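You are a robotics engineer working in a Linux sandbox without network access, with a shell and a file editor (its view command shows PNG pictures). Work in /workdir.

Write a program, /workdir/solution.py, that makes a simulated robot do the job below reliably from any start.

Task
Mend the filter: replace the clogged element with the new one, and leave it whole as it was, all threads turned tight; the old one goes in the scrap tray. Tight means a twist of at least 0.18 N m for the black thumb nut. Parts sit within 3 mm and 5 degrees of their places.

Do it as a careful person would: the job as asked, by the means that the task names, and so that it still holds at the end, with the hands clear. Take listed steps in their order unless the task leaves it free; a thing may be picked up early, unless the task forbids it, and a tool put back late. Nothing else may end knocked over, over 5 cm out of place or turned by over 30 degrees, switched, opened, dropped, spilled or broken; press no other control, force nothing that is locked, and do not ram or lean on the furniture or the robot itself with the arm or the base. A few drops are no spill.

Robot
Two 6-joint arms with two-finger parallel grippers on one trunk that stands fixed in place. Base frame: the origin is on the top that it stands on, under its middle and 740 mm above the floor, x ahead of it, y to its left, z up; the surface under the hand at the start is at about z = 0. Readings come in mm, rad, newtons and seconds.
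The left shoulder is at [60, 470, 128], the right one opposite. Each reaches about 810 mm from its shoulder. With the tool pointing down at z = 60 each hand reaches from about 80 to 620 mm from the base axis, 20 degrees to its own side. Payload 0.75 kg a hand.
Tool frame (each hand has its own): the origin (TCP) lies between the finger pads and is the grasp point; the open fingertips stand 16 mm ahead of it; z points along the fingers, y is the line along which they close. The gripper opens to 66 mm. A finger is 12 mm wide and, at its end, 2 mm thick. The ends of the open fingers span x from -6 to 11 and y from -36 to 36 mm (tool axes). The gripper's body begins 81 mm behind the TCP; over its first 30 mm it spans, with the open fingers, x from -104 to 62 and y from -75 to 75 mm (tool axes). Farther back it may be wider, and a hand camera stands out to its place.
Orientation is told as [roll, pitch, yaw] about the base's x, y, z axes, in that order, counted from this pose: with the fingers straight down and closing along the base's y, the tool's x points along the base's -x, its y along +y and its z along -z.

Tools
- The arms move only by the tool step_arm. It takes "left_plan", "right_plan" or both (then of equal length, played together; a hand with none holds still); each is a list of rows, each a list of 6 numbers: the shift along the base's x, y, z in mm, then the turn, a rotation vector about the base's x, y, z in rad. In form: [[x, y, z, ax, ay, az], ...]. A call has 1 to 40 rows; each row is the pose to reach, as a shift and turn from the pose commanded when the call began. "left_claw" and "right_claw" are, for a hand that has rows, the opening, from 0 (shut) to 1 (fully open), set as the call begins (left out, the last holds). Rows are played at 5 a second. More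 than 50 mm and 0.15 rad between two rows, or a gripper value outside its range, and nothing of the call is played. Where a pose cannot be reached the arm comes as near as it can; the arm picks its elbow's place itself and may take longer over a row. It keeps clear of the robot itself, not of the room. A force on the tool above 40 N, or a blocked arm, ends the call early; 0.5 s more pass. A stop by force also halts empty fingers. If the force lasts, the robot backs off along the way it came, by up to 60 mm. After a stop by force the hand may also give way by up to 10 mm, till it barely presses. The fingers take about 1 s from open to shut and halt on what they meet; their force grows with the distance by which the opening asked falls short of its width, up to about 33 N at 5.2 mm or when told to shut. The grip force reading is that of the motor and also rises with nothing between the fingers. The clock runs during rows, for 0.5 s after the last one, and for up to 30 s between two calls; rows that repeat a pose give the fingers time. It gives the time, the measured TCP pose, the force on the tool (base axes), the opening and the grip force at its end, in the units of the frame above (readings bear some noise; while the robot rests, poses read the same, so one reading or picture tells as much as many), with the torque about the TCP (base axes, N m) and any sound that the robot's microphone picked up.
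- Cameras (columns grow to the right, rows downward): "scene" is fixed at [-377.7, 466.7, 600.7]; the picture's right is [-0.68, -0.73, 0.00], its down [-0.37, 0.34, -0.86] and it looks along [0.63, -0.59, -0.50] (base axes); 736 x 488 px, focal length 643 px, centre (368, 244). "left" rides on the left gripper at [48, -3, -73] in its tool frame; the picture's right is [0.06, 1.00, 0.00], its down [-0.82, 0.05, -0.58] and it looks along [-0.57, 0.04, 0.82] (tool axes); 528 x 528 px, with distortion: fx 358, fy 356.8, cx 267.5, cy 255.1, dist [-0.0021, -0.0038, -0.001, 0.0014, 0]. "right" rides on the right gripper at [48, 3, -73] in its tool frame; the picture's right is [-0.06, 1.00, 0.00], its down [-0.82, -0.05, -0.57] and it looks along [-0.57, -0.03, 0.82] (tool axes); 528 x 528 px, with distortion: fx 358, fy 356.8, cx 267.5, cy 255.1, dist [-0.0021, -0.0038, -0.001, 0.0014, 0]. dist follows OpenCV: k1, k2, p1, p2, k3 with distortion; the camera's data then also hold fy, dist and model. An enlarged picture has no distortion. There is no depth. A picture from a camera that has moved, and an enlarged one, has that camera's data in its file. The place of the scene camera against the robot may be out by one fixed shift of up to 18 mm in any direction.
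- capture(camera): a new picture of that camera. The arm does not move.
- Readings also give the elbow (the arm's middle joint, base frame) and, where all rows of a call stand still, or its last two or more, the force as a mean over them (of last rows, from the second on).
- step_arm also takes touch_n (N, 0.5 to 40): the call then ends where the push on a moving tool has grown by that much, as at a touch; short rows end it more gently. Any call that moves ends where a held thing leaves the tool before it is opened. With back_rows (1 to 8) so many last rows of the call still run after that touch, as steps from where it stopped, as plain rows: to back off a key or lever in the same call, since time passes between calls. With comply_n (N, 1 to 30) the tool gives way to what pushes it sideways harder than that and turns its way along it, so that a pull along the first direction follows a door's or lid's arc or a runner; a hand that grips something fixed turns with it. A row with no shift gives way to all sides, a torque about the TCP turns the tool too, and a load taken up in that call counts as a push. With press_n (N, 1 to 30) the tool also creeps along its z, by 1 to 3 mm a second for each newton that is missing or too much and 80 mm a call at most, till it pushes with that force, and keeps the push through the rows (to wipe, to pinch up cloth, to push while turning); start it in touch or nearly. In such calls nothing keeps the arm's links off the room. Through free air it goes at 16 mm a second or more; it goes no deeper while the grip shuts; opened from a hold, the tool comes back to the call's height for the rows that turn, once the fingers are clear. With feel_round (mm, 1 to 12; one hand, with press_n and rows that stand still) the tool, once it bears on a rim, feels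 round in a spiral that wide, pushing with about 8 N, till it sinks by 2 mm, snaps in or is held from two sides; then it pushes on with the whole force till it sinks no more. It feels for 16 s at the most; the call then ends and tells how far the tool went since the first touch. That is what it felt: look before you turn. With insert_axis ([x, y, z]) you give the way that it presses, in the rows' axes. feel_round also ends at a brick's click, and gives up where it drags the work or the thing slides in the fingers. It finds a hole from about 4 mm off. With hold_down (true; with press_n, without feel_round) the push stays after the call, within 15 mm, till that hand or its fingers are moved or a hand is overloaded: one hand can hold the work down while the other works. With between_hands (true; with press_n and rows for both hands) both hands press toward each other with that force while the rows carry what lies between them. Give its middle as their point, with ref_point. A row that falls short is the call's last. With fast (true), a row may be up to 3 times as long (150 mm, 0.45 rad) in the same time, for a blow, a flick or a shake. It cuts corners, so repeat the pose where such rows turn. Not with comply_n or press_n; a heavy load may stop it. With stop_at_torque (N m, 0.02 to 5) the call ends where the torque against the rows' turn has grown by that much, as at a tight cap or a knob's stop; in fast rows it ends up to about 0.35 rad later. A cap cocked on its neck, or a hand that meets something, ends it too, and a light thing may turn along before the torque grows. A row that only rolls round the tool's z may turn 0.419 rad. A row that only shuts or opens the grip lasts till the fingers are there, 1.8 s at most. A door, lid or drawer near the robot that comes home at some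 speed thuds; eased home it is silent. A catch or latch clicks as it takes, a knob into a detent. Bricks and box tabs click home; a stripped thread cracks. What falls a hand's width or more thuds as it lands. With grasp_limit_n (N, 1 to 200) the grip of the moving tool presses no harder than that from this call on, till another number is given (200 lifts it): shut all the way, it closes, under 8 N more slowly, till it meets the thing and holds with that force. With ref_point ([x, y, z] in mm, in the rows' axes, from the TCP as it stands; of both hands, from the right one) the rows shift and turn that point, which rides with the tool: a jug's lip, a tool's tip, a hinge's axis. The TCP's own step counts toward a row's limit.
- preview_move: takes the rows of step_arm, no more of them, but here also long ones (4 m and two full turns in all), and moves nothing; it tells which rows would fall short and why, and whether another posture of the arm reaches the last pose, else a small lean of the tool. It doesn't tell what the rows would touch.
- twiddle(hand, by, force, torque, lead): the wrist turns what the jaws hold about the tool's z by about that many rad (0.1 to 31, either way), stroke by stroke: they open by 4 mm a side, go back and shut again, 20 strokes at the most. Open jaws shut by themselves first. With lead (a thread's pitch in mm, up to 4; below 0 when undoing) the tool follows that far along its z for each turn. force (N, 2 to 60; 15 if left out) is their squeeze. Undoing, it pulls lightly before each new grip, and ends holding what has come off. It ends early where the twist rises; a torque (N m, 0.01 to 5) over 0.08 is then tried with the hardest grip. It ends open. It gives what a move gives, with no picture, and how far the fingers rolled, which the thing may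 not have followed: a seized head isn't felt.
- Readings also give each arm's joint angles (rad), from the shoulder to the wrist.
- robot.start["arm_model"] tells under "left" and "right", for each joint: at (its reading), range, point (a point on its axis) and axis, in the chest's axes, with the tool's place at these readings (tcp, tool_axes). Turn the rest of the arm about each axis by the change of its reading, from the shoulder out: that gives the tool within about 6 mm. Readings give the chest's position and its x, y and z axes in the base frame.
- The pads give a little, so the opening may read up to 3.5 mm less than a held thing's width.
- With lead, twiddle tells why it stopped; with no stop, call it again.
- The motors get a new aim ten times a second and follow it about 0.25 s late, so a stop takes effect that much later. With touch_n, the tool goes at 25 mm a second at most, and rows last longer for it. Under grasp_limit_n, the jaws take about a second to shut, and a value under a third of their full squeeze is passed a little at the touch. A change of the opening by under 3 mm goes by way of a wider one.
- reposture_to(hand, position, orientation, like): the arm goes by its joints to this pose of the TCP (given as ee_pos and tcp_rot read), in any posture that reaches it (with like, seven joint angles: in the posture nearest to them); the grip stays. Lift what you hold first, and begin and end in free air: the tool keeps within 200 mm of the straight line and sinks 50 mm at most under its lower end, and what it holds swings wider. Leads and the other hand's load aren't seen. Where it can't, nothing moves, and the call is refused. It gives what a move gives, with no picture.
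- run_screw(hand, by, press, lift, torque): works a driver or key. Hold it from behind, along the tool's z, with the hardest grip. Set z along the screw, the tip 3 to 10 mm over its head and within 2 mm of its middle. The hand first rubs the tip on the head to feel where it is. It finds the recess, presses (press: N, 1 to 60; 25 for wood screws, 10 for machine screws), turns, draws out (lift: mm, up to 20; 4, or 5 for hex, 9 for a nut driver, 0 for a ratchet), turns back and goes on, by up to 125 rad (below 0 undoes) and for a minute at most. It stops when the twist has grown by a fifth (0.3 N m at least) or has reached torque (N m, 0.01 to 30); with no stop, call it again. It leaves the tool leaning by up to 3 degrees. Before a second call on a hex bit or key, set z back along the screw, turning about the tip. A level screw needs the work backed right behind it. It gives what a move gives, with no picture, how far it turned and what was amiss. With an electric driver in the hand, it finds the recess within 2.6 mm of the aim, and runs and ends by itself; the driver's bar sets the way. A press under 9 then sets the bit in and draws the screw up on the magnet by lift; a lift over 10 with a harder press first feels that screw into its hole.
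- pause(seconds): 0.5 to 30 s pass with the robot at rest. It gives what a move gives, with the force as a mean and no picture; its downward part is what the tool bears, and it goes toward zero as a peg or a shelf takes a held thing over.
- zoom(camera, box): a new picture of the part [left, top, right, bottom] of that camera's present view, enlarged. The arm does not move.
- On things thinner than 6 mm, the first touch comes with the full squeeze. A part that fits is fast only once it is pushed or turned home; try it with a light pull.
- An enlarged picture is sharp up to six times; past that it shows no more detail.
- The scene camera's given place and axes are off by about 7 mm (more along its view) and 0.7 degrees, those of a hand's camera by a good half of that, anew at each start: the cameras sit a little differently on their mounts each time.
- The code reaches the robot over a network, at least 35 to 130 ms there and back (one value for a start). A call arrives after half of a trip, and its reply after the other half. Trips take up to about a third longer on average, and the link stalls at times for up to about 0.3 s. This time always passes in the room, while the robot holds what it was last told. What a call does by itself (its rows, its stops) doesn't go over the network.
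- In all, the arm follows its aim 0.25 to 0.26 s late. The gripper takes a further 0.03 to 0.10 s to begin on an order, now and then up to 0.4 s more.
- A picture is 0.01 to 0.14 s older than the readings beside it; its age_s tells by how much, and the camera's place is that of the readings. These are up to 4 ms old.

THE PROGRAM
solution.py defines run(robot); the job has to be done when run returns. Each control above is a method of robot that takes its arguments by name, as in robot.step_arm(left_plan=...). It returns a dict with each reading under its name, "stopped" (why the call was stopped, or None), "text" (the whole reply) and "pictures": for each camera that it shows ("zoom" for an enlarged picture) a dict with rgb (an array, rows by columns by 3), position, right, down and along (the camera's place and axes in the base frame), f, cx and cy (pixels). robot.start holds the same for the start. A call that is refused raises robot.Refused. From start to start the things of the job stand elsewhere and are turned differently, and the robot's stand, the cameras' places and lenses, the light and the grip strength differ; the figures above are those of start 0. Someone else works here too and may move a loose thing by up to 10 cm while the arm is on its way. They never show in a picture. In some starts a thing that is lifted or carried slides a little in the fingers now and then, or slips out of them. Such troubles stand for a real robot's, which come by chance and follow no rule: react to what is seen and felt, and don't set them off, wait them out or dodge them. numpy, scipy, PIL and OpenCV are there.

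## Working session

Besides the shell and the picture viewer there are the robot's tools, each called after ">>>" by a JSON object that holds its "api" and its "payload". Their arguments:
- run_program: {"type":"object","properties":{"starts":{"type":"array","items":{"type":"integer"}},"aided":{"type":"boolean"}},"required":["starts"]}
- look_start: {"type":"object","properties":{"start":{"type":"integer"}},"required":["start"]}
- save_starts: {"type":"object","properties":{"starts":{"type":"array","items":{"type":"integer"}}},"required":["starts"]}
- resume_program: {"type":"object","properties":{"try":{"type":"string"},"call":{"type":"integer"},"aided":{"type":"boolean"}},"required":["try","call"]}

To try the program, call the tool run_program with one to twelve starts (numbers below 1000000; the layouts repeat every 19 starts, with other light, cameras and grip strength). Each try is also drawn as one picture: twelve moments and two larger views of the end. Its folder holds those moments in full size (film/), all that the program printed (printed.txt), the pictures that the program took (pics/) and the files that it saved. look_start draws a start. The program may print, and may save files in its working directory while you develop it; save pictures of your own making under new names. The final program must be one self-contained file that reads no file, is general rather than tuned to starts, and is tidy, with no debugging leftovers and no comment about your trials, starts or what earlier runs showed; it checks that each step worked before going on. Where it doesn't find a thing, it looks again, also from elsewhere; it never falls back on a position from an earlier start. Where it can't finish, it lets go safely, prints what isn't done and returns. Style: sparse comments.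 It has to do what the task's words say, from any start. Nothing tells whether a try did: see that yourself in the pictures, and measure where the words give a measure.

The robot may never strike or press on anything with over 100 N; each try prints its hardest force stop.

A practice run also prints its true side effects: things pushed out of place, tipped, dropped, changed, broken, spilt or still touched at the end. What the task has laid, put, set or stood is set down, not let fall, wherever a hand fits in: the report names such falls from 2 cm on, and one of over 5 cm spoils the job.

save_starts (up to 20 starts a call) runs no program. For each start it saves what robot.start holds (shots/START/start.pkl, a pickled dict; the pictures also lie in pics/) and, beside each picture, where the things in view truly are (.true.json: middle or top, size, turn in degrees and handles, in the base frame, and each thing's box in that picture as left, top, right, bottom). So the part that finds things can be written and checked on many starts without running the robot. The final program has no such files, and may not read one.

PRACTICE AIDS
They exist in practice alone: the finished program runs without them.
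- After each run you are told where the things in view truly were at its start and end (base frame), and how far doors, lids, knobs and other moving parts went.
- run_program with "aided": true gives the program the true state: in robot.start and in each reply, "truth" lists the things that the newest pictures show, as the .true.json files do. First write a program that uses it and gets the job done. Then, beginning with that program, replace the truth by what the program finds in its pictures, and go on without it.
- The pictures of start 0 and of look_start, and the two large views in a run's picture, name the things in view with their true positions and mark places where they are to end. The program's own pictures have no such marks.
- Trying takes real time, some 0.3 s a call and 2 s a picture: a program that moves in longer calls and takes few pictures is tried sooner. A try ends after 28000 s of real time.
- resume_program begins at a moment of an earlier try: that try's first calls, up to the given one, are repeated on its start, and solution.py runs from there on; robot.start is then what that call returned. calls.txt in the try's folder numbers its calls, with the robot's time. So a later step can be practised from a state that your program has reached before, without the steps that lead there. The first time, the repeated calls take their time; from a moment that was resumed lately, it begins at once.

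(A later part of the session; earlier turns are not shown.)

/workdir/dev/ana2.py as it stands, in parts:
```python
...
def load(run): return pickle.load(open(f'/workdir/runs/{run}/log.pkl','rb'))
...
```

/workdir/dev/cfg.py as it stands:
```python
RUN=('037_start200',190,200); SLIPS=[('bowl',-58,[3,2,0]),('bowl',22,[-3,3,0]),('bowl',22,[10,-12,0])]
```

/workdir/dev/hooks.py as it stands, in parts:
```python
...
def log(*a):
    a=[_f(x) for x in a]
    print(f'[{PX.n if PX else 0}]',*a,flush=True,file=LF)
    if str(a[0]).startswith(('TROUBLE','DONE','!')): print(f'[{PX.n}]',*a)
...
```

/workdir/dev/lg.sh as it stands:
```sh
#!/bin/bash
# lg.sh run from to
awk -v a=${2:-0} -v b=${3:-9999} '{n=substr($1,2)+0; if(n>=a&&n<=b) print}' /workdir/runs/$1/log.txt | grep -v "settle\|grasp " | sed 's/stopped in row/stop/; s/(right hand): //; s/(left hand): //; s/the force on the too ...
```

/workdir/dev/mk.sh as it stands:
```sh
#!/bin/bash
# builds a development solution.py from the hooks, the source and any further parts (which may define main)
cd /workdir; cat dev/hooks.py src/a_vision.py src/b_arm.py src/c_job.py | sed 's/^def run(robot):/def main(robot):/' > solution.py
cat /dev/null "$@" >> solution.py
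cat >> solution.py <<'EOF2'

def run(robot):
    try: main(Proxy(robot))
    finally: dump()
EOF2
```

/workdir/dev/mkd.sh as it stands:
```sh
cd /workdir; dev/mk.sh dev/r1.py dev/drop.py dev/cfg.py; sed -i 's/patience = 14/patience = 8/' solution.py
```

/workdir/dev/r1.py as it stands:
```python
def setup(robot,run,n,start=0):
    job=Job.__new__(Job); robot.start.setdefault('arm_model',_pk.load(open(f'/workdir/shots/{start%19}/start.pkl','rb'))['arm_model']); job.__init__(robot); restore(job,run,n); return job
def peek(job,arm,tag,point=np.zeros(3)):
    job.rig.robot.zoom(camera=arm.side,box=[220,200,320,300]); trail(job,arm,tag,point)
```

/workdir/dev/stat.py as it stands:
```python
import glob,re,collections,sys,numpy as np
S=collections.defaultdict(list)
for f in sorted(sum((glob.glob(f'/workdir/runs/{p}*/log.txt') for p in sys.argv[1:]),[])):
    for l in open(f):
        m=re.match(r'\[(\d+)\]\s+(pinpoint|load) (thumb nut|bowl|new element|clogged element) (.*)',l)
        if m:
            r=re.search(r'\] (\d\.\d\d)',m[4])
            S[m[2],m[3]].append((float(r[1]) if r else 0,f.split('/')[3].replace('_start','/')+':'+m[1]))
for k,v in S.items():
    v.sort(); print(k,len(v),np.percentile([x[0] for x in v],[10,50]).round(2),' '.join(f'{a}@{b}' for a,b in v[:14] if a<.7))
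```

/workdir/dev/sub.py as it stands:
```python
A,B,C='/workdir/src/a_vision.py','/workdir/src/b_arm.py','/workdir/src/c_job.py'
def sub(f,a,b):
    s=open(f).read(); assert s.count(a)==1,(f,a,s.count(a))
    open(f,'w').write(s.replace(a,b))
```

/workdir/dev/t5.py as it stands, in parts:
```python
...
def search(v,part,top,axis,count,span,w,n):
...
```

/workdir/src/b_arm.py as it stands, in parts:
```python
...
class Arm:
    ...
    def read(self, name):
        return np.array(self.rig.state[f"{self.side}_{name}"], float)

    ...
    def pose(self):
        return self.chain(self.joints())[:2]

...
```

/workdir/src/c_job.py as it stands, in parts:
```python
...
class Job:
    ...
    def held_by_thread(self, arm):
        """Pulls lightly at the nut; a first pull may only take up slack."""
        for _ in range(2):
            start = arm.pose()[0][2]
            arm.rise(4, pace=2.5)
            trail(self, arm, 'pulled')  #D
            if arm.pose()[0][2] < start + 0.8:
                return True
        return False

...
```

>>> {"api": "run_program", "payload": {"starts": [70180,71281,72382,73483,74584,75685,76786,77887,78988,80089,81190,56968]}}

```text
start 70180: the program ran to its end; ended at 554 s after 311 calls; force stops 0; side effects: none; picture: runs/056_start70180/film.png
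truly, at the start (base frame, mm): element middle [224.0, -284.0, 28.0], turned -67.0 degrees; clear filter bowl middle [205.0, -60.0, 80.0], turned -90.0 degrees; black thumb nut middle [205.0, -60.0, 126.0], turned -90.0 degrees; clogged element middle [205.0, -60.0, 79.0], turned -90.0 degrees; scrap tray top [222.0, 146.0, 4.0], turned -85.0 degrees; small yellow-capped cup middle [411.0, 510.0, 79.0], turned 169.0 degrees; medium yellow-capped cup middle [383.0, 575.0, 84.0], turned 95.0 degrees; large blue-capped cup middle [407.0, 640.0, 88.0], turned -50.0 degrees; filter leaflet middle [476.0, -199.0, 133.0], turned -89.0 degrees
truly, at the end (base frame, mm): element middle [205.0, -60.0, 79.0], turned -67.0 degrees; clear filter bowl middle [205.0, -60.0, 80.0], turned -90.0 degrees; black thumb nut middle [205.0, -60.0, 125.0], turned 87.0 degrees; clogged element middle [225.0, 143.0, 32.0], turned -75.0 degrees; scrap tray top [223.0, 144.0, 4.0], turned -85.0 degrees; small yellow-capped cup middle [411.0, 510.0, 79.0], turned 169.0 degrees; filter leaflet middle [476.0, -199.0, 133.0], turned -89.0 degrees; medium yellow-capped cup middle [383.0, 575.0, 84.0], turned 95.0 degrees; scrap tray middle [223.0, 144.0, 18.0], turned -85.0 degrees
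The filter is mended.

start 71281: the program ran to its end; ended at 556 s after 314 calls; force stops 0; side effects: none; picture: runs/056_start71281/film.png
truly, at the start (base frame, mm): element middle [258.0, -220.0, 28.0], turned -116.0 degrees; clear filter bowl middle [205.0, -10.0, 80.0], turned -90.0 degrees; black thumb nut middle [205.0, -10.0, 126.0], turned -90.0 degrees; clogged element middle [205.0, -10.0, 79.0], turned -90.0 degrees; scrap tray top [239.0, 205.0, 4.0], turned -109.0 degrees; scrap tray middle [239.0, 205.0, 18.0], turned -109.0 degrees; filter leaflet middle [532.0, 33.0, 133.0], turned -99.0 degrees
truly, at the end (base frame, mm): element middle [205.0, -11.0, 79.0], turned -122.0 degrees; clear filter bowl middle [205.0, -10.0, 80.0], turned -90.0 degrees; black thumb nut middle [205.0, -10.0, 125.0], turned 104.0 degrees; clogged element middle [239.0, 203.0, 32.0], turned -60.0 degrees; scrap tray top [239.0, 206.0, 4.0], turned -109.0 degrees; scrap tray middle [239.0, 206.0, 18.0], turned -109.0 degrees; small yellow-capped cup middle [411.0, 560.0, 79.0], turned 169.0 degrees; medium yellow-capped cup middle [383.0, 625.0, 84.0], turned 95.0 degrees; large blue-capped cup middle [407.0, 690.0, 88.0], turned -50.0 degrees
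[166] ! trouble the new element is no longer in its place
Looking again: the new element is no longer in its place.
[215] ! slid bowl [-0.4 -0.0 6.3] [-1.0 0.2]
The filter is mended.

start 72382: the program ran to its end; ended at 566 s after 285 calls; force stops 0; side effects: none; picture: runs/056_start72382/film.png
truly, at the start (base frame, mm): element middle [190.0, -194.0, 28.0], turned -127.0 degrees; clear filter bowl middle [255.0, -110.0, 80.0], turned -90.0 degrees; black thumb nut middle [255.0, -110.0, 126.0], turned -90.0 degrees; clogged element middle [255.0, -110.0, 79.0], turned -90.0 degrees; medium yellow-capped cup middle [433.0, 525.0, 84.0], turned 95.0 degrees; small yellow-capped cup middle [461.0, 460.0, 79.0], turned 169.0 degrees; large blue-capped cup middle [457.0, 590.0, 88.0], turned -50.0 degrees; large yellow-capped cup middle [429.0, 660.0, 88.0], turned -53.0 degrees; filter leaflet middle [585.0, -146.0, 133.0], turned -106.0 degrees; scrap tray middle [290.0, 87.0, 18.0], turned -69.0 degrees
truly, at the end (base frame, mm): element middle [254.0, -111.0, 79.0], turned 23.0 degrees; clear filter bowl middle [255.0, -110.0, 80.0], turned -90.0 degrees; black thumb nut middle [255.0, -110.0, 125.0], turned 90.0 degrees; clogged element middle [294.0, 81.0, 32.0], turned -75.0 degrees; scrap tray top [292.0, 84.0, 4.0], turned -69.0 degrees; scrap tray middle [292.0, 84.0, 18.0], turned -69.0 degrees; filter leaflet middle [585.0, -146.0, 133.0], turned -106.0 degrees
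The filter is mended.

start 73483: the program ran to its end; ended at 589 s after 325 calls; force stops 0; side effects: none; picture: runs/056_start73483/film.png
truly, at the start (base frame, mm): element middle [88.0, -216.0, 28.0], turned -130.0 degrees; clear filter bowl middle [205.0, -10.0, 80.0], turned -90.0 degrees; black thumb nut middle [205.0, -10.0, 126.0], turned -90.0 degrees; clogged element middle [205.0, -10.0, 79.0], turned -90.0 degrees; scrap tray top [92.0, 180.0, 4.0], turned -79.0 degrees; filter leaflet middle [472.0, -160.0, 133.0], turned -82.0 degrees; scrap tray middle [92.0, 180.0, 18.0], turned -79.0 degrees
truly, at the end (base frame, mm): element middle [206.0, -9.0, 79.0], turned -159.0 degrees; clear filter bowl middle [206.0, -10.0, 80.0], turned -90.0 degrees; black thumb nut middle [205.0, -10.0, 125.0], turned 20.0 degrees; clogged element middle [98.0, 176.0, 32.0], turned -90.0 degrees; scrap tray top [92.0, 177.0, 4.0], turned -79.0 degrees; filter leaflet middle [472.0, -160.0, 133.0], turned -82.0 degrees; scrap tray middle [92.0, 177.0, 18.0], turned -79.0 degrees
The filter is mended.

start 74584: the program ran to its end; ended at 588 s after 302 calls; force stops 0; side effects: none; picture: runs/056_start74584/film.png
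truly, at the start (base frame, mm): element middle [252.0, -15.0, 28.0], turned 169.0 degrees; clear filter bowl middle [205.0, -110.0, 80.0], turned -90.0 degrees; black thumb nut middle [205.0, -110.0, 126.0], turned -90.0 degrees; clogged element middle [205.0, -110.0, 79.0], turned -90.0 degrees; scrap tray top [190.0, 107.0, 4.0], turned -83.0 degrees; filter leaflet middle [447.0, -78.0, 133.0], turned -82.0 degrees; scrap tray middle [190.0, 107.0, 18.0], turned -83.0 degrees
truly, at the end (base frame, mm): element middle [205.0, -109.0, 79.0], turned 79.0 degrees; clear filter bowl middle [205.0, -111.0, 80.0], turned -90.0 degrees; black thumb nut middle [205.0, -110.0, 125.0], turned 96.0 degrees; clogged element middle [193.0, 108.0, 32.0], turned -90.0 degrees; scrap tray top [191.0, 104.0, 4.0], turned -83.0 degrees; small yellow-capped cup middle [411.0, 460.0, 79.0], turned 169.0 degrees; medium yellow-capped cup middle [383.0, 525.0, 84.0], turned 95.0 degrees; large blue-capped cup middle [407.0, 590.0, 88.0], turned -50.0 degrees; scrap tray middle [191.0, 104.0, 18.0], turned -83.0 degrees; filter leaflet middle [447.0, -78.0, 133.0], turned -82.0 degrees; large yellow-capped cup middle [379.0, 660.0, 88.0], turned -53.0 degrees
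The filter is mended.

start 75685: the program ran to its end; ended at 569 s after 313 calls; force stops 0; side effects: none; picture: runs/056_start75685/film.png
truly, at the start (base frame, mm): element middle [230.0, -185.0, 28.0], turned -32.0 degrees; clear filter bowl middle [205.0, -10.0, 80.0], turned -90.0 degrees; black thumb nut middle [205.0, -10.0, 126.0], turned -90.0 degrees; clogged element middle [205.0, -10.0, 79.0], turned -90.0 degrees; scrap tray top [274.0, 211.0, 4.0], turned -77.0 degrees; scrap tray middle [274.0, 211.0, 18.0], turned -77.0 degrees; filter leaflet middle [493.0, 46.0, 133.0], turned -90.0 degrees
truly, at the end (base frame, mm): element middle [205.0, -10.0, 79.0], turned -31.0 degrees; clear filter bowl middle [205.0, -10.0, 80.0], turned -91.0 degrees; black thumb nut middle [205.0, -10.0, 125.0], turned 62.0 degrees; clogged element middle [276.0, 210.0, 32.0], turned -90.0 degrees; scrap tray top [274.0, 211.0, 4.0], turned -77.0 degrees; scrap tray middle [274.0, 211.0, 18.0], turned -77.0 degrees; filter leaflet middle [493.0, 46.0, 133.0], turned -90.0 degrees
[62] ! trouble the thumb nut slipped out of the fingers
Looking again: the thumb nut slipped out of the fingers.
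The filter is mended.

start 76786: the program ran to its end; ended at 539 s after 290 calls; force stops 0; side effects: none; picture: runs/056_start76786/film.png
truly, at the start (base frame, mm): element middle [129.0, -159.0, 28.0], turned 80.0 degrees; clear filter bowl middle [155.0, -60.0, 80.0], turned -90.0 degrees; black thumb nut middle [155.0, -60.0, 126.0], turned -90.0 degrees; clogged element middle [155.0, -60.0, 79.0], turned -90.0 degrees; scrap tray top [116.0, 133.0, 4.0], turned -90.0 degrees; small yellow-capped cup middle [361.0, 510.0, 79.0], turned 169.0 degrees; medium yellow-capped cup middle [333.0, 575.0, 84.0], turned 95.0 degrees; large blue-capped cup middle [357.0, 640.0, 88.0], turned -50.0 degrees; filter leaflet middle [469.0, -97.0, 133.0], turned -106.0 degrees
truly, at the end (base frame, mm): element middle [155.0, -61.0, 79.0], turned -9.0 degrees; clear filter bowl middle [155.0, -60.0, 80.0], turned -90.0 degrees; black thumb nut middle [155.0, -60.0, 125.0], turned 90.0 degrees; clogged element middle [124.0, 132.0, 32.0], turned -165.0 degrees; scrap tray top [116.0, 132.0, 4.0], turned -90.0 degrees; filter leaflet middle [469.0, -97.0, 133.0], turned -106.0 degrees; scrap tray middle [116.0, 132.0, 18.0], turned -90.0 degrees
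The filter is mended.

start 77887: the program ran to its end; ended at 575 s after 310 calls; force stops 0; side effects: none; picture: runs/056_start77887/film.png
truly, at the start (base frame, mm): element middle [70.0, -129.0, 28.0], turned -120.0 degrees; clear filter bowl middle [105.0, -10.0, 80.0], turned -90.0 degrees; black thumb nut middle [105.0, -10.0, 126.0], turned -90.0 degrees; clogged element middle [105.0, -10.0, 79.0], turned -90.0 degrees; scrap tray top [137.0, 131.0, 4.0], turned -107.0 degrees; filter leaflet middle [458.0, -15.0, 133.0], turned -98.0 degrees; scrap tray middle [137.0, 131.0, 18.0], turned -107.0 degrees
truly, at the end (base frame, mm): element middle [105.0, -11.0, 79.0], turned 15.0 degrees; clear filter bowl middle [105.0, -10.0, 80.0], turned 143.0 degrees; black thumb nut middle [105.0, -10.0, 125.0], turned 106.0 degrees; clogged element middle [138.0, 129.0, 32.0], turned -164.0 degrees; scrap tray top [137.0, 131.0, 4.0], turned -107.0 degrees; scrap tray middle [137.0, 131.0, 18.0], turned -107.0 degrees; filter leaflet middle [458.0, -15.0, 133.0], turned -98.0 degrees
The filter is mended.

start 78988: the program ran to its end; ended at 587 s after 305 calls; force stops 0; side effects: none; picture: runs/056_start78988/film.png
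truly, at the start (base frame, mm): element middle [150.0, -251.0, 28.0], turned -115.0 degrees; clear filter bowl middle [155.0, -110.0, 80.0], turned -90.0 degrees; black thumb nut middle [155.0, -110.0, 126.0], turned -90.0 degrees; clogged element middle [155.0, -110.0, 79.0], turned -90.0 degrees; scrap tray top [295.0, 54.0, 4.0], turned -119.0 degrees; small yellow-capped cup middle [361.0, 460.0, 79.0], turned 169.0 degrees; medium yellow-capped cup middle [333.0, 525.0, 84.0], turned 95.0 degrees; large blue-capped cup middle [357.0, 590.0, 88.0], turned -50.0 degrees; filter leaflet middle [469.0, -272.0, 133.0], turned -89.0 degrees; large yellow-capped cup middle [329.0, 660.0, 88.0], turned -53.0 degrees
truly, at the end (base frame, mm): element middle [155.0, -109.0, 79.0], turned -116.0 degrees; clear filter bowl middle [155.0, -110.0, 80.0], turned -91.0 degrees; black thumb nut middle [155.0, -110.0, 125.0], turned 93.0 degrees; clogged element middle [293.0, 49.0, 32.0], turned -65.0 degrees; scrap tray top [297.0, 51.0, 4.0], turned -119.0 degrees; filter leaflet middle [469.0, -272.0, 133.0], turned -89.0 degrees; scrap tray middle [297.0, 51.0, 18.0], turned -119.0 degrees
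[71] ! trouble the thumb nut slipped out of the fingers
Looking again: the thumb nut slipped out of the fingers.
The filter is mended.

start 80089: the program ran to its end; ended at 557 s after 294 calls; force stops 0; side effects: none; picture: runs/056_start80089/film.png
truly, at the start (base frame, mm): element middle [78.0, -103.0, 28.0], turned 148.0 degrees; clear filter bowl middle [155.0, -10.0, 80.0], turned -90.0 degrees; black thumb nut middle [155.0, -10.0, 126.0], turned -90.0 degrees; clogged element middle [155.0, -10.0, 79.0], turned -90.0 degrees; scrap tray top [223.0, 170.0, 4.0], turned -81.0 degrees; filter leaflet middle [374.0, -148.0, 133.0], turned -91.0 degrees; scrap tray middle [223.0, 170.0, 18.0], turned -81.0 degrees
truly, at the end (base frame, mm): element middle [155.0, -11.0, 79.0], turned -77.0 degrees; clear filter bowl middle [155.0, -11.0, 80.0], turned -89.0 degrees; black thumb nut middle [155.0, -10.0, 125.0], turned 88.0 degrees; clogged element middle [225.0, 169.0, 32.0], turned -90.0 degrees; scrap tray top [222.0, 170.0, 4.0], turned -81.0 degrees; filter leaflet middle [374.0, -148.0, 133.0], turned -91.0 degrees; scrap tray middle [222.0, 170.0, 18.0], turned -81.0 degrees
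[195] ! slid bowl [0.3 -0.3 5.0] [-0.1 -0.4]
The filter is mended.

start 81190: the program ran to its end; ended at 535 s after 281 calls; force stops 0; side effects: none; picture: runs/056_start81190/film.png
truly, at the start (base frame, mm): element middle [267.0, -247.0, 28.0], turned 132.0 degrees; clear filter bowl middle [255.0, -110.0, 80.0], turned -90.0 degrees; black thumb nut middle [255.0, -110.0, 126.0], turned -90.0 degrees; clogged element middle [255.0, -110.0, 79.0], turned -90.0 degrees; scrap tray top [173.0, 78.0, 4.0], turned -73.0 degrees; medium yellow-capped cup middle [433.0, 525.0, 84.0], turned 95.0 degrees; small yellow-capped cup middle [461.0, 460.0, 79.0], turned 169.0 degrees; large blue-capped cup middle [457.0, 590.0, 88.0], turned -50.0 degrees; large yellow-capped cup middle [429.0, 660.0, 88.0], turned -53.0 degrees; filter leaflet middle [542.0, -168.0, 133.0], turned -83.0 degrees
truly, at the end (base frame, mm): element middle [255.0, -109.0, 79.0], turned 119.0 degrees; clear filter bowl middle [255.0, -110.0, 80.0], turned -90.0 degrees; black thumb nut middle [255.0, -110.0, 125.0], turned 101.0 degrees; clogged element middle [174.0, 74.0, 32.0], turned -90.0 degrees; scrap tray top [174.0, 75.0, 4.0], turned -73.0 degrees; small yellow-capped cup middle [461.0, 460.0, 79.0], turned 169.0 degrees; medium yellow-capped cup middle [433.0, 525.0, 84.0], turned 95.0 degrees; large blue-capped cup middle [457.0, 590.0, 88.0], turned -50.0 degrees; filter leaflet middle [542.0, -168.0, 133.0], turned -83.0 degrees; scrap tray middle [174.0, 75.0, 18.0], turned -73.0 degrees
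[189] ! slid bowl [-0.5 -0.3 17.9] [-0.8 -0.4]
The filter is mended.

start 56968: the program ran to its end; ended at 575 s after 332 calls; force stops 0; side effects: none; picture: runs/056_start56968/film.png
truly, at the start (base frame, mm): element middle [70.0, -129.0, 28.0], turned -120.0 degrees; clear filter bowl middle [105.0, -10.0, 80.0], turned -90.0 degrees; black thumb nut middle [105.0, -10.0, 126.0], turned -90.0 degrees; clogged element middle [105.0, -10.0, 79.0], turned -90.0 degrees; scrap tray top [137.0, 131.0, 4.0], turned -107.0 degrees; filter leaflet middle [458.0, -15.0, 133.0], turned -98.0 degrees; scrap tray middle [137.0, 131.0, 18.0], turned -107.0 degrees
truly, at the end (base frame, mm): element middle [105.0, -11.0, 79.0], turned -135.0 degrees; clear filter bowl middle [105.0, -10.0, 80.0], turned -90.0 degrees; black thumb nut middle [105.0, -10.0, 125.0], turned 86.0 degrees; clogged element middle [139.0, 132.0, 32.0], turned -120.0 degrees; scrap tray top [137.0, 130.0, 4.0], turned -107.0 degrees; small yellow-capped cup middle [311.0, 560.0, 79.0], turned 169.0 degrees; medium yellow-capped cup middle [283.0, 625.0, 84.0], turned 95.0 degrees; scrap tray middle [137.0, 130.0, 18.0], turned -107.0 degrees; filter leaflet middle [458.0, -15.0, 133.0], turned -98.0 degrees
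The filter is mended.
```

```bash
cd /workdir && dev/lg.sh 056_start75685 52 85 | grep -v "spot" | cut -c1-150; echo; dev/lg.sh 056_start78988 60 95 | grep -v "spot" | cut -c1-150; python3 dev/stat.py 056
```

```text
[52] turned [-0.6 0.7 138.5] tilt [-0.1 -0.1] q5 -2.59 F [-0.7 -1.6 1.7] 0.30 0.01 -0.03 28.3 t 92.20
[55] gripped [0.8 0.8 139.1] tilt [-0.1 0.0] q5 2.59 F [-1.2 -3.4 -0.4] 0.09 -0.12 -0.02 28.5 t 98.30
[57] turned [-0.3 1.3 139.8] tilt [-0.2 -0.0] q5 -2.59 F [-2.3 -7.6 -6.6] 0.37 -0.08 -0.02 28.5 t 102.40
[58] pulled [-0.5 0.9 140.8] tilt [-0.0 -0.3] q5 -2.60 F [-2.5 -6.0 -21.8] 0.31 -0.14 -0.05 28.6 t 103.60
[59] pulled [-0.8 0.8 141.6] tilt [-0.1 -0.5] q5 -2.60 F [-1.3 -6.5 -27.8] 0.34 -0.21 0.02 28.1 t 104.70
[60] rotation [-44.4 -0.1] 2.00
[61] >> step_arm {} -> stop 1 the held thing left the tool; the commanded pose is now the meas 
[62] ! trouble the thumb nut slipped out of the fingers
[65] rotation [-179.4 5.7] 10.00
[69] filter 4 [-0.4 -0.3 -0.5] [0.0 0.1 0.2] 0.12
[70] pinpoint thumb nut [0.8 -0.9 140.5] 0.79 
[76] gripped [1.8 -0.7 139.8] tilt [-0.2 -0.1] q5 2.60 F [0.0 -0.5 0.3] 0.19 -0.18 -0.02 28.4 t 135.90
[78] turned [-1.1 0.7 140.7] tilt [-0.2 -0.0] q5 -2.59 F [0.5 0.4 1.9] 0.32 -0.06 -0.04 28.2 t 140.30
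[79] pulled [-1.1 0.7 140.9] tilt [-0.2 -0.1] q5 -2.60 F [0.0 3.1 -18.3] 0.36 -0.11 -0.01 28.2 t 141.40
[84] gripped [1.5 -0.5 139.4] tilt [0.1 -0.3] q5 2.59 F [0.0 -3.3 1.2] 0.26 -0.05 -0.02 28.5 t 149.30

[60] pulled [0.1 -0.0 141.9] tilt [-0.1 0.8] q5 -2.59 F [0.4 4.0 -22.9] 0.20 0.00 -0.08 27.9 t 109.80
[65] gripped [-0.2 0.5 139.2] tilt [0.3 -0.1] q5 2.61 F [1.5 0.7 4.8] -0.15 0.00 -0.01 28.5 t 118.30
[67] turned [-0.1 0.4 140.5] tilt [0.2 -0.2] q5 -2.59 F [-0.8 -2.5 -11.2] 0.21 -0.07 -0.07 28.5 t 122.80
[68] pulled [-0.3 0.2 141.4] tilt [0.1 -0.4] q5 -2.60 F [-1.6 -2.8 -23.0] 0.18 -0.07 -0.02 28.4 t 124.00
[69] pulled [-0.7 -0.2 142.8] tilt [-0.1 -0.6] q5 -2.60 F [-0.1 -1.4 -24.6] 0.23 0.01 -0.05 28.0 t 125.30
[70] rotation [-1.4 0.2] 0.00
[71] ! trouble the thumb nut slipped out of the fingers
[72] >> reposture_to {'hand': 'right', 'position': [153.48232176745466, -118.49924575483347, 181.5149786190228], 'orientation': [-0.03857228695994097,
[74] rotation [13.6 -0.0] 12.00
[79] filter 4 [0.5 -0.2 0.3] [-0.0 -0.0 0.1] 0.04
[80] pinpoint thumb nut [0.9 0.7 139.6] 0.76 
[87] gripped [-0.5 0.1 138.5] tilt [-0.5 0.2] q5 2.60 F [-1.3 -3.1 1.5] 0.16 -0.14 -0.03 28.0 t 158.30
[89] turned [-0.4 0.4 141.1] tilt [-0.3 0.3] q5 -2.60 F [1.4 4.1 -1.6] -0.11 0.08 -0.01 28.0 t 162.80
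[90] pulled [-0.6 -0.2 144.2] tilt [-0.4 -0.1] q5 -2.60 F [0.8 1.3 -4.7] 0.20 -0.08 -0.01 28.0 t 164.10
[91] pulled [-0.7 -1.1 148.7] tilt [-0.4 -0.1] q5 -2.60 F [0.9 1.7 -4.6] 0.20 -0.04 0.01 28.0 t 165.50
[92] rotation [-1.4 -0.3] 0.00
('pinpoint', 'thumb nut') 50 [0.74 0.78] 
('load', 'thumb nut') 24 [0.84 0.87] 0.68@056/81190:77
('pinpoint', 'bowl') 72 [0.73 0.79] 0.64@056/77887:111 0.69@056/81190:91
('load', 'bowl') 25 [0.72 0.82] 
('pinpoint', 'clogged element') 36 [0.81 0.87] 
('load', 'clogged element') 14 [0.92 0.96] 
('pinpoint', 'new element') 37 [0.86 0.92] 0@056/71281:166
('load', 'new element') 13 [0.94 0.95] 
```

```bash
cd /workdir && cat > dev/t101.py <<'E'
import re,glob,sys,numpy as np
rows=[]
for f in sorted(sum([glob.glob(f'/workdir/runs/{p}_*/log.txt') for p in sys.argv[1:]],[])):
    L=[l for l in open(f) if re.search(r'\] +(turned|pulled|gripped|aimed|rotation|! )',l)]
    for i,l in enumerate(L):
        if 'pulled' in l and 'turned' in L[i-1]:
            z=lambda s: float(re.search(r'\[(\S+) (\S+) (\S+)\] tilt',s)[3]); F=lambda s: float(re.search(r'F \[(\S+) (\S+) (\S+)\]',s)[3])
            two='pulled' in L[i+1] if i+1<len(L) else False
            rows.append((f.split('/')[3],l.split()[0],'start' if float(re.search(r'q5 (\S+)',l)[1])>0 else 'undo',round(z(l)-z(L[i-1]),1),F(l),round(z(L[i+1])-z(l),1) if two else None,F(L[i+1]) if two else None))
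for r in sorted(rows,key=lambda r:r[3]):
    if r[3]>.6 and (r[3]<2.6 or r[5] is not None) or r[4]>-13 and r[3]<2.6: print(*r)
print(len(rows),np.histogram([r[3] for r in rows],np.arange(-1,6,.5))[0])
E
python3 dev/t101.py 046 047 048 049 050 051 056
```

```text
047_start8524 [281] start -0.1 -12.0 None None
046_start6322 [251] start 0.0 -10.8 None None
047_start11827 [252] start 0.0 -12.9 None None
048_start29443 [74] undo 0.0 -8.9 None None
049_start32746 [265] start 0.0 -10.9 None None
050_start50362 [251] start 0.0 -9.2 None None
048_start23938 [69] undo 0.1 -10.4 None None
047_start17332 [243] start 0.2 -12.6 None None
051_start61372 [251] start 0.2 -10.9 None None
046_start217 [71] undo 0.7 -25.0 None None
048_start21736 [72] undo 0.7 -20.0 None None
048_start22837 [61] undo 0.7 -16.9 None None
048_start21736 [56] undo 0.8 -19.7 None None
051_start56968 [68] undo 0.8 -23.2 None None
051_start60271 [66] undo 0.9 -20.5 None None
056_start78988 [68] undo 0.9 -23.0 1.4 -24.6
056_start75685 [58] undo 1.0 -21.8 0.8 -27.8
046_start6322 [67] undo 1.5 -21.0 None None
056_start78988 [90] undo 3.1 -4.7 4.5 -4.6
056_start72382 [72] undo 3.7 -5.0 5.0 -4.8
056_start73483 [88] undo 3.7 -4.5 4.5 -4.6
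056_start81190 [71] undo 4.0 -4.5 4.8 -5.1
056_start70180 [84] undo 4.1 -4.2 4.8 -4.2
056_start74584 [78] undo 4.2 -5.4 5.4 -5.2
056_start75685 [87] undo 4.7 -3.9 4.8 -4.3
056_start71281 [83] undo 5.3 -0.1 4.2 -5.1
056_start76786 [76] undo 5.4 -4.8 5.8 -5.2
056_start77887 [87] undo 5.4 -3.9 4.6 -5.9
056_start80089 [74] undo 5.5 -4.6 4.0 -4.3
056_start56968 [98] undo 5.9 -5.0 4.2 -5.1
349 [  0   7 238  14   1   1   0   2   6   7  17  16  15]
```

```bash
cd /workdir && dev/lg.sh 051_start56968 246 280 | grep -v "spot" | cut -c1-150; grep -n "def held_by_thread" -A8 old/src_048/c_job.py; dev/lg.sh 056_start56968 265 300 | grep -v "spot" | cut -c1-150
```

```text
[250] load thumb nut [0.5 -0.1 -0.2] [-0.7 -0.1] 0.83 
[251] filter 4 [-0.5 -1.2 -0.4] [-0.2 0.1 -0.2] 0.03
[259] aimed [0.2 -0.1 127.8] tilt [-0.5 -0.7] q5 -2.61 F [-0.2 -2.9 -2.1] 0.20 0.05 -0.04 28.9 t 435.10
[260] >> step_arm {'touch_n': 10} -> stop 5 touch
[261] touched 124.1 [-0.6 -3.8 143.0] tilt [-0.5 -1.3] q5 -2.61 F [-0.3 -5.2 -2.8] 0.20 0.02 0.00 28.9 t 437.30
[263] turned [-0.1 -4.4 143.1] tilt [-0.5 -1.1] q5 2.59 F [0.0 0.4 -0.1] -0.14 0.02 -0.02 28.9 t 441.60
[264] pulled [-0.3 -4.8 145.8] tilt [-0.5 -1.4] q5 2.60 F [-0.2 -1.2 -3.7] 0.21 -0.02 -0.02 28.9 t 442.80
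[272] >> step_arm {'right_claw': 0.0} -> None heard: thud
[272] ! trouble the grip missed the thumb nut
[275] rotation [2.4 -11.5] 0.00
[279] filter 4 [0.7 1.0 0.1] [0.2 -0.1 0.2] 0.06
[280] pinpoint thumb nut [-6.0 -1.2 146.8] 0.63 
605:    def held_by_thread(self, arm, start):
606-        arm.rise(4, pace=2.5)
607-        trail(self, arm, 'pulled')  #D
608-        return arm.pose()[0][2] < start + 3
609-
610-    def start_thread(self, arm):
611-        for _ in range(4):
612-            foot, rotation = self.line_up_load(arm, 0, -self.SWING)
613-            for _ in range(2):
[272] aimed [0.4 1.5 128.0] tilt [0.0 -0.2] q5 -2.61 F [-0.2 -1.1 1.2] -0.21 0.09 0.00 28.5 t 436.90
[273] >> step_arm {'touch_n': 10} -> stop 8 touch
[274] touched 122.7 [1.6 2.2 141.5] tilt [0.2 0.1] q5 -2.60 F [0.1 -9.2 -2.5] 0.27 0.00 0.00 28.4 t 439.70
[276] turned [-0.6 2.9 140.8] tilt [0.3 0.7] q5 2.60 F [-0.7 0.4 -4.3] -0.13 0.03 0.01 28.1 t 444.10
[277] pulled [-0.5 2.9 140.8] tilt [0.3 0.7] q5 2.60 F [-0.4 2.7 -17.0] 0.36 -0.04 0.01 28.1 t 445.20
[284] gripped [-0.5 0.0 139.4] tilt [-0.4 0.1] q5 -2.61 F [0.3 4.6 -0.2] -0.11 -0.12 0.03 28.3 t 455.50
[285] turned [0.5 0.1 138.9] tilt [-0.5 0.0] q5 2.59 F [1.7 2.7 0.3] 0.16 -0.16 0.04 28.2 t 461.70
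[289] gripped [0.6 1.5 139.4] tilt [0.1 0.4] q5 -2.60 F [0.3 2.6 0.2] 0.00 0.06 0.02 28.1 t 468.90
[290] turned [-0.2 1.6 138.8] tilt [0.2 0.4] q5 2.59 F [0.6 3.1 0.5] -0.11 0.10 0.06 28.1 t 478.90
[293] gripped [-0.1 0.5 139.4] tilt [0.2 0.1] q5 -2.60 F [0.6 6.3 3.0] -0.49 -0.25 0.01 27.8 t 484.80
[294] turned [0.6 0.4 138.9] tilt [0.2 0.1] q5 2.59 F [-0.3 -3.3 -0.2] 0.11 -0.13 0.03 27.8 t 491.90
[299] gripped [-0.9 -0.4 139.1] tilt [-0.4 -0.1] q5 -2.60 F [-0.1 0.6 0.1] 0.06 0.10 0.00 28.3 t 499.70
[300] turned [0.8 -0.3 138.7] tilt [-0.2 -0.2] q5 2.59 F [-0.2 -2.5 0.0] 0.32 -0.28 0.01 28.1 t 505.70
```

```bash
cd /workdir && python3 - <<'E'
exec(open('/workdir/dev/sub.py').read())
sub(C, '''        """Pulls lightly at the nut; a first pull may only take up slack."""
        for _ in range(2):
''', '''        """Pulls lightly at the nut; where the hand gives a little, a second pull decides."""
        for give in (0.8, 2.4):
''')
sub(C, 'if arm.pose()[0][2] < start + 0.8:', 'if arm.pose()[0][2] < start + give:')
E
python3 - <<'E'
import pickle
for r in ('056_start74584','056_start80089','056_start56968'):
    print(r,[(k['n'],k['tag']) for t,k in pickle.load(open(f'/workdir/runs/{r}/log.pkl','rb')) if t=='snap'])
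E
cat dev/cfg2.py; cat dev/slip.py
```

```text
056_start74584 [(26, 'find the filter'), (94, 'take the thumb nut off'), (118, 'take the bowl off'), (127, 'find the scrap tray'), (157, 'put the clogged element in the scrap tray'), (184, 'fit the new element'), (219, 'fit the bowl'), (302, 'turn the thumb nut tight')]
056_start80089 [(22, 'find the filter'), (90, 'take the thumb nut off'), (111, 'take the bowl off'), (120, 'find the scrap tray'), (150, 'put the clogged element in the scrap tray'), (179, 'fit the new element'), (210, 'fit the bowl'), (294, 'turn the thumb nut tight')]
056_start56968 [(24, 'find the filter'), (114, 'take the thumb nut off'), (140, 'take the bowl off'), (149, 'find the scrap tray'), (178, 'put the clogged element in the scrap tray'), (214, 'fit the new element'), (246, 'fit the bowl'), (332, 'turn the thumb nut tight')]
def main(robot):
    job=setup(robot,'028_start65',118,65); PX.n=201
    for a in(job.left,job.right): a.load_height=None
    job.right.take_aim(); job.nut.fell=True; job.nut.top=np.array([115,-100,19.])
    ok=job.persist(lambda: job.remove(job.nut)); log('! result',ok,brief(job,job.nut),'t',job.rig.state['t'])
def slip(job,arm):
    o=float(arm.read('opening'))
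    job.rig.step(**{arm.side+'_plan':[[0]*6]*2,arm.side+'_claw':min(1,(o+7)/66)})
    job.rig.step(**{arm.side+'_plan':[[0]*6]*6,arm.side+'_claw':0.})
    job.rig.robot.zoom(camera='scene',box=[100,50,700,448]); log('! slipped',arm.load.name,brief(job,arm.load))
    arm.follow([arm.joints()])
def main(robot):
    run,n,start=RUN
    job=setup(robot,run,n,start)
    for name,foot,off in SLIPS:
        part=getattr(job,name); arm=job.right
        def step():
            job.let_go(arm); job.find(arm,part); job.take(arm,part)
            _,r=job.line_up_load(arm,part.height-3 if part is job.bowl and foot<0 else 0)
            arm.settle(*arm.pose_for(job.centre+UP*(ROD_TIP+foot)+off,r),.6,2)
            try: slip(job,arm)
            except Trouble as e: log('!',e); arm.take_aim()
            return True
        job.persist(step)
        ok=job.persist(job.fasten if part is job.nut else lambda: job.fit(part)); log('! result',ok,part.name,brief(job,part),'t',job.rig.state['t'])
        if not ok: job.give_up(); break
```

```bash
cd /workdir && echo "RUN=('056_start80089',111,80089); DROPS=[('bowl',0.5,0,False),('new',-0.6,1,False),('nut',0.2,0,False),('old',-0.3,0,False)]" > dev/cfg.py && dev/mkd.sh && python3 -m py_compile solution.py
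```

```text
(no output)
```

>>> {"api": "resume_program", "payload": {"try": "056_start80089", "call": 111, "aided": true}}

```text
start 80089: the program crashed; ended at 585 s after 177 calls; force stops 1, the hardest at 56 N; side effects: vf nut is still touched; picture: runs/057_start80089/film.png
truly, at the start (base frame, mm): element middle [78.0, -103.0, 28.0], turned 148.0 degrees; clear filter bowl middle [155.0, -10.0, 80.0], turned -90.0 degrees; black thumb nut middle [155.0, -10.0, 126.0], turned -90.0 degrees; clogged element middle [155.0, -10.0, 79.0], turned -90.0 degrees; scrap tray top [223.0, 170.0, 4.0], turned -81.0 degrees; filter leaflet middle [374.0, -148.0, 133.0], turned -91.0 degrees; scrap tray middle [223.0, 170.0, 18.0], turned -81.0 degrees
truly, at the end (base frame, mm): element middle [227.0, -215.0, 28.0], turned -99.0 degrees; clear filter bowl middle [133.0, -211.0, 36.0], turned 130.0 degrees; black thumb nut middle [210.0, -143.0, 33.0], turned -174.0 degrees; clogged element middle [155.0, -10.0, 79.0], turned -90.0 degrees; scrap tray top [223.0, 170.0, 4.0], turned -81.0 degrees; filter leaflet middle [374.0, -148.0, 133.0], turned -91.0 degrees; scrap tray middle [223.0, 170.0, 18.0], turned -81.0 degrees
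[128] ! dropped bowl T[ 187 -261   29] tilt 90 yaw -62.0
[137] !  make out bowl [180.0 -265.0 28.5] 0.85 [-0.9 -0.5 0.0]
[163] !  make out bowl [135.0 -200.0 28.5] 0.83 [-1.0 -0.3 0.0]
[194] !  make out bowl [165.0 -205.0 28.5] 0.81 [0.9 0.4 0.0]
[220] !  make out bowl [130.0 -210.0 28.5] 0.87 [1.0 0.1 0.0]
[247] !  make out bowl [135.0 -210.0 28.5] 0.68 [0.0 0.0 1.0]
[247] ! result True bowl T[ 132 -211   36] tilt 0 yaw 128.0 t 485.00
[264] ! inject the right arm was stopped on its way
[277] ! result True new element T[ 227 -215   28] tilt 0 yaw -99.0 t 564.40
Traceback (most recent call last):
  File "solution.py", line 1646, in run
    try: main(Proxy(robot))
         ~~~~^^^^^^^^^^^^^^
  File "solution.py", line 1638, in main
    try: which is None or inject(job,part,yaw,which,start+i)
                          ~~~~~~^^^^^^^^^^^^^^^^^^^^^^^^^^^^
  File "solution.py", line 1604, in inject
    spots=list(itertools.islice((s for s in job.free_spots(arm,part) if s[0]>180),4)); spot=spots[min(which,len(spots)-1)]
                                                                                            ~~~~~^^^^^^^^^^^^^^^^^^^^^^^^^
IndexError: list index out of range
```

```bash
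cd /workdir && dev/lg.sh 057_start80089 128 290 | grep -v "spot\|lumps" | cut -c1-150
```

```text
[128] ! dropped bowl T[ 187 -261 29] tilt 90 yaw -62.0
[133] size up bowl [180.0 -265.0 28.5] [186.4 -261.2 30.9] [-8.6 -5.1 0.0] 0.82 0.43 T[ 187 -261 29] tilt 90 yaw -62.0
[134] size up bowl [290.0 -270.0 28.5] [290.0 -255.2 36.5] [-0.2 10.0 -0.3] 0.08 0.07 T[ 187 -261 29] tilt 90 yaw -62.0
[137] size up bowl [180.0 -265.0 28.5] [186.1 -260.7 31.0] [-8.6 -5.1 0.0] 0.85 0.44 T[ 187 -261 29] tilt 90 yaw -62.0
[137] ! make out bowl [180.0 -265.0 28.5] 0.85 [-0.9 -0.5 0.0]
[137] rotation [30.5 -0.0] 0.00
[140] pinpoint bowl [155.1 -279.8 30.3] 0.92 T[ 187 -261 29] tilt 90 yaw -62.0
[143] pinpoint bowl [155.2 -279.1 30.4] 0.69 T[ 187 -261 29] tilt 90 yaw -62.0
[146] rotation [17.9 -0.2] 0.00
[151] >> step_arm {'touch_n': 8} -> stop 9 touch
[152] down [1.2 1.0 1.4] T[ 133 -209 29] tilt 90 yaw -76.0
[158] size up bowl [135.0 -200.0 28.5] [128.9 -202.2 31.1] [-9.6 -2.9 0.0] 0.84 0.44 T[ 131 -202 29] tilt 90 yaw -76.0
[159] size up bowl [285.0 -220.0 28.5] [310.0 -234.6 27.9] [-10.0 -0.1 -0.1] 0.08 0.03 T[ 131 -202 29] tilt 90 yaw -76.0
[160] size up bowl [165.0 -60.0 28.5] [154.4 -37.1 26.4] [0.7 -10.0 0.0] 0.19 0.09 T[ 131 -202 29] tilt 90 yaw -76.0
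[163] size up bowl [135.0 -200.0 28.5] [129.0 -201.5 31.1] [-9.6 -3.0 0.0] 0.83 0.43 T[ 131 -202 29] tilt 90 yaw -76.0
[163] ! make out bowl [135.0 -200.0 28.5] 0.83 [-1.0 -0.3 0.0]
[163] rotation [-162.8 -34.4] 0.00
[167] pinpoint bowl [95.1 -210.4 31.4] 0.89 T[ 131 -202 29] tilt 90 yaw -76.0
[170] pinpoint bowl [95.3 -210.2 30.9] 0.98 T[ 131 -202 29] tilt 90 yaw -76.0
[173] rotation [17.9 55.7] 0.00
[179] >> step_arm {'touch_n': 8} -> stop 4 touch
[181] >> step_arm {'touch_n': 8} -> stop 5 touch
[182] down [0.8 2.5 13.8] T[ 143 -207 46] tilt 35 yaw 105.0
[189] size up bowl [165.0 -205.0 28.5] [170.4 -204.2 31.4] [9.4 3.5 0.0] 0.84 0.47 T[ 173 -207 29] tilt 90 yaw 108.0
[190] size up bowl [165.0 -55.0 28.5] [147.9 -40.6 41.1] [0.5 -10.0 -0.1] 0.27 0.09 T[ 173 -207 29] tilt 90 yaw 108.0
[191] size up bowl [290.0 -215.0 28.5] [303.7 -230.2 40.8] [-10.0 -1.0 -0.2] 0.07 T[ 173 -207 29] tilt 90 yaw 108.0
[194] size up bowl [165.0 -205.0 28.5] [170.5 -205.8 31.0] [9.4 3.5 0.0] 0.81 0.43 T[ 173 -207 29] tilt 90 yaw 108.0
[194] ! make out bowl [165.0 -205.0 28.5] 0.81 [0.9 0.4 0.0]
[194] rotation [20.7 -0.0] 0.00
[197] pinpoint bowl [204.9 -194.3 30.2] 0.94 T[ 173 -207 29] tilt 90 yaw 108.0
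[200] pinpoint bowl [204.8 -193.8 29.3] 0.74 T[ 173 -207 29] tilt 90 yaw 108.0
[203] rotation [2.9 -0.1] 0.00
[208] >> step_arm {'touch_n': 8} -> stop 11 touch
[209] down [0.5 -0.0 1.3] T[ 132 -211 29] tilt 90 yaw 90.0
[215] size up bowl [130.0 -210.0 28.5] [129.8 -209.3 31.2] [10.0 0.5 -0.0] 0.88 0.57 T[ 132 -209 29] tilt 90 yaw 90.0
[216] size up bowl [165.0 -55.0 28.5] [151.3 -42.1 37.1] [0.4 -10.0 -0.1] 0.27 0.09 T[ 132 -209 29] tilt 90 yaw 90.0
[217] size up bowl [285.0 -220.0 28.5] [304.6 -229.4 34.5] [-10.0 0.3 -0.1] 0.07 T[ 132 -209 29] tilt 90 yaw 90.0
[220] size up bowl [130.0 -210.0 28.5] [130.1 -208.5 31.1] [10.0 0.5 0.0] 0.87 0.58 T[ 132 -209 29] tilt 90 yaw 90.0
[220] ! make out bowl [130.0 -210.0 28.5] 0.87 [1.0 0.1 0.0]
[220] rotation [2.9 -34.4] 0.00
[223] pinpoint bowl [167.0 -208.8 29.6] 0.91 T[ 132 -209 29] tilt 90 yaw 90.0
[226] pinpoint bowl [166.3 -208.0 29.5] 0.96 T[ 132 -209 29] tilt 90 yaw 90.0
[229] rotation [17.9 55.5] 0.00
[235] >> step_arm {'touch_n': 8} -> stop 9 touch
[236] down [-1.4 1.0 1.9] T[ 133 -212 37] tilt 1 yaw 128.0
[242] size up bowl [135.0 -210.0 28.5] [130.2 -211.2 36.5] [0.0 0.0 10.0] 0.61 0.28 T[ 132 -211 36] tilt 0 yaw 128.0
[243] size up bowl [165.0 -55.0 28.5] [153.5 -36.4 25.9] [0.5 -10.0 -0.3] 0.28 0.09 T[ 132 -211 36] tilt 0 yaw 128.0
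[244] size up bowl [285.0 -220.0 28.5] [301.4 -233.6 40.0] [-10.0 0.5 -0.0] 0.07 0.05 T[ 132 -211 36] tilt 0 yaw 128.0
[247] size up bowl [135.0 -210.0 28.5] [130.1 -210.8 37.1] [0.0 0.0 10.0] 0.68 0.30 T[ 132 -211 36] tilt 0 yaw 128.0
[247] ! make out bowl [135.0 -210.0 28.5] 0.68 [0.0 0.0 1.0]
[247] ! result True bowl T[ 132 -211 36] tilt 0 yaw 128.0 t 485.00
[249] spy new element [74.6 -102.1 57.7] 0.90 0.88 28.00 T[ 78 -103 28] tilt 0 yaw 148.0
[249] rotation [-132.1 -0.0] 0.00
[253] pinpoint new element [76.4 -102.1 57.0] 0.89 T[ 78 -103 28] tilt 0 yaw 148.0
[256] pinpoint new element [76.0 -101.8 56.5] 0.96 T[ 78 -103 28] tilt 0 yaw 148.0
[263] >> step_arm {} -> stop 7 the force on the tool passed its limit at 56 N (the readings are 
[264] >> reposture_to {'hand': 'right', 'position': [220.12783613913044, -254.39724980360612, 79.4153891170601], 'orientation': [0.021629293050287157,
[264] ! inject the right arm was stopped on its way
[264] rotation [-12.1 -0.0] 4.00
[265] >> step_arm {} -> None 
[266] >> step_arm {} -> None 
[267] >> step_arm {} -> None 
[268] load new element [2.6 -0.3 -16.5] [-0.1 -0.5] 0.94 T[ 227 -215 118] tilt 1 yaw -99.0
[269] >> step_arm {'touch_n': 15} -> None 
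[270] >> step_arm {'touch_n': 8} -> stop 11 touch
[271] >> reposture_to {'hand': 'right', 'position': [230.3689933584719, -209.72918195114363, 46.39567712852593], 'orientation': [0.0331759299611874, 0
[271] down [0.7 0.2 -0.1] T[ 227 -215 28] tilt 0 yaw -99.0
[272] >> step_arm {'right_claw': 0.8333333333333334} -> None 
[273] >> step_arm {} -> None 
[274] >> step_arm {'right_claw': 1.0} -> None 
[275] >> step_arm {} -> None 
[276] >> step_arm {} -> None 
[277] spy new element [224.6 -214.1 57.0] 0.88 0.87 0.00 T[ 227 -215 28] tilt 0 yaw -99.0
[277] spy new element [225.6 -212.6 54.1] 0.57 0.52 0.00 T[ 227 -215 28] tilt 0 yaw -99.0
[277] ! result True new element T[ 227 -215 28] tilt 0 yaw -99.0 t 564.40
[278] >> step_arm {} -> None 
[279] spy thumb nut [208.5 -140.1 18.4] 0.87 0.84 0.00 T[ 211 -141 10] tilt 0 yaw -174.0
[279] rotation [-72.1 -0.0] 16.00
[280] >> step_arm {'right_claw': 1.0} -> None 
[281] >> step_arm {'right_claw': 1.0} -> None 
[282] pinpoint thumb nut [209.6 -140.6 19.5] 0.88 T[ 211 -141 10] tilt 0 yaw -174.0
[283] >> step_arm {} -> None 
[284] >> step_arm {'touch_n': 20} -> None 
[285] pinpoint thumb nut [209.1 -140.5 19.2] 0.89 T[ 211 -141 10] tilt 0 yaw -174.0
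[286] >> step_arm {} -> None 
[287] >> step_arm {'right_claw': 0.0} -> None 
[288] >> step_arm {} -> None 
```

View /workdir/runs/057_start80089/film.png

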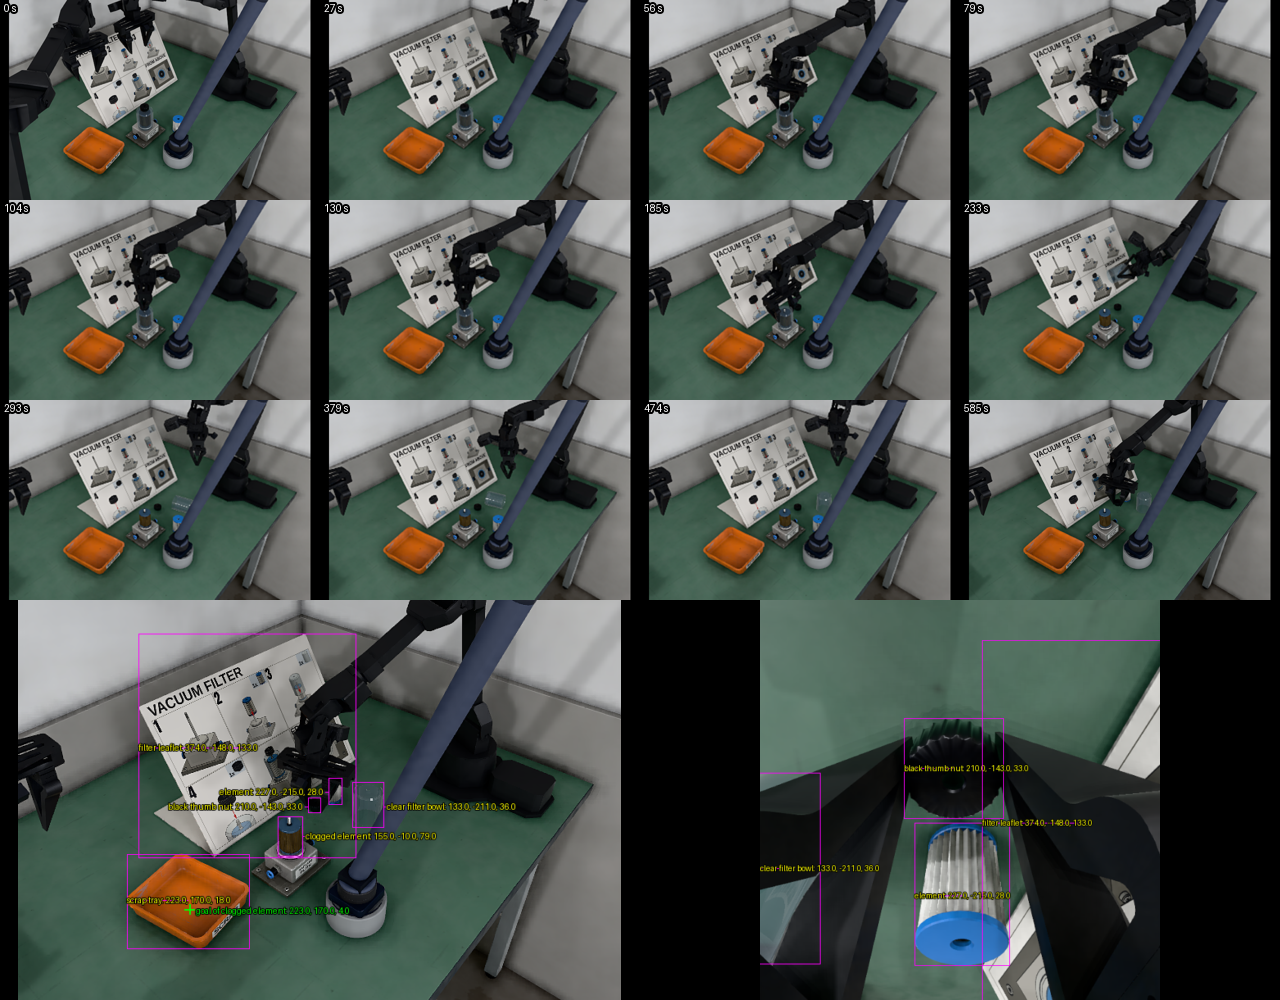

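```bash
cd /workdir && grep "=== stage take the bowl" runs/056_start71281/log.txt runs/056_start75685/log.txt; n=$(grep "=== stage take the bowl" runs/056_start71281/log.txt | sed 's/\[\([0-9]*\)\].*/\1/'); echo "RUN=('056_start71281',$n,71281); DROPS=[('new',0.6,0,False),('nut',0.2,0,False),('old',-0.3,0,False)]" > dev/cfg.py && dev/mkd.sh && python3 -m py_compile solution.py
```

```text
runs/056_start71281/log.txt:[121] === stage take the bowl off
runs/056_start75685/log.txt:[130] === stage take the bowl off
```

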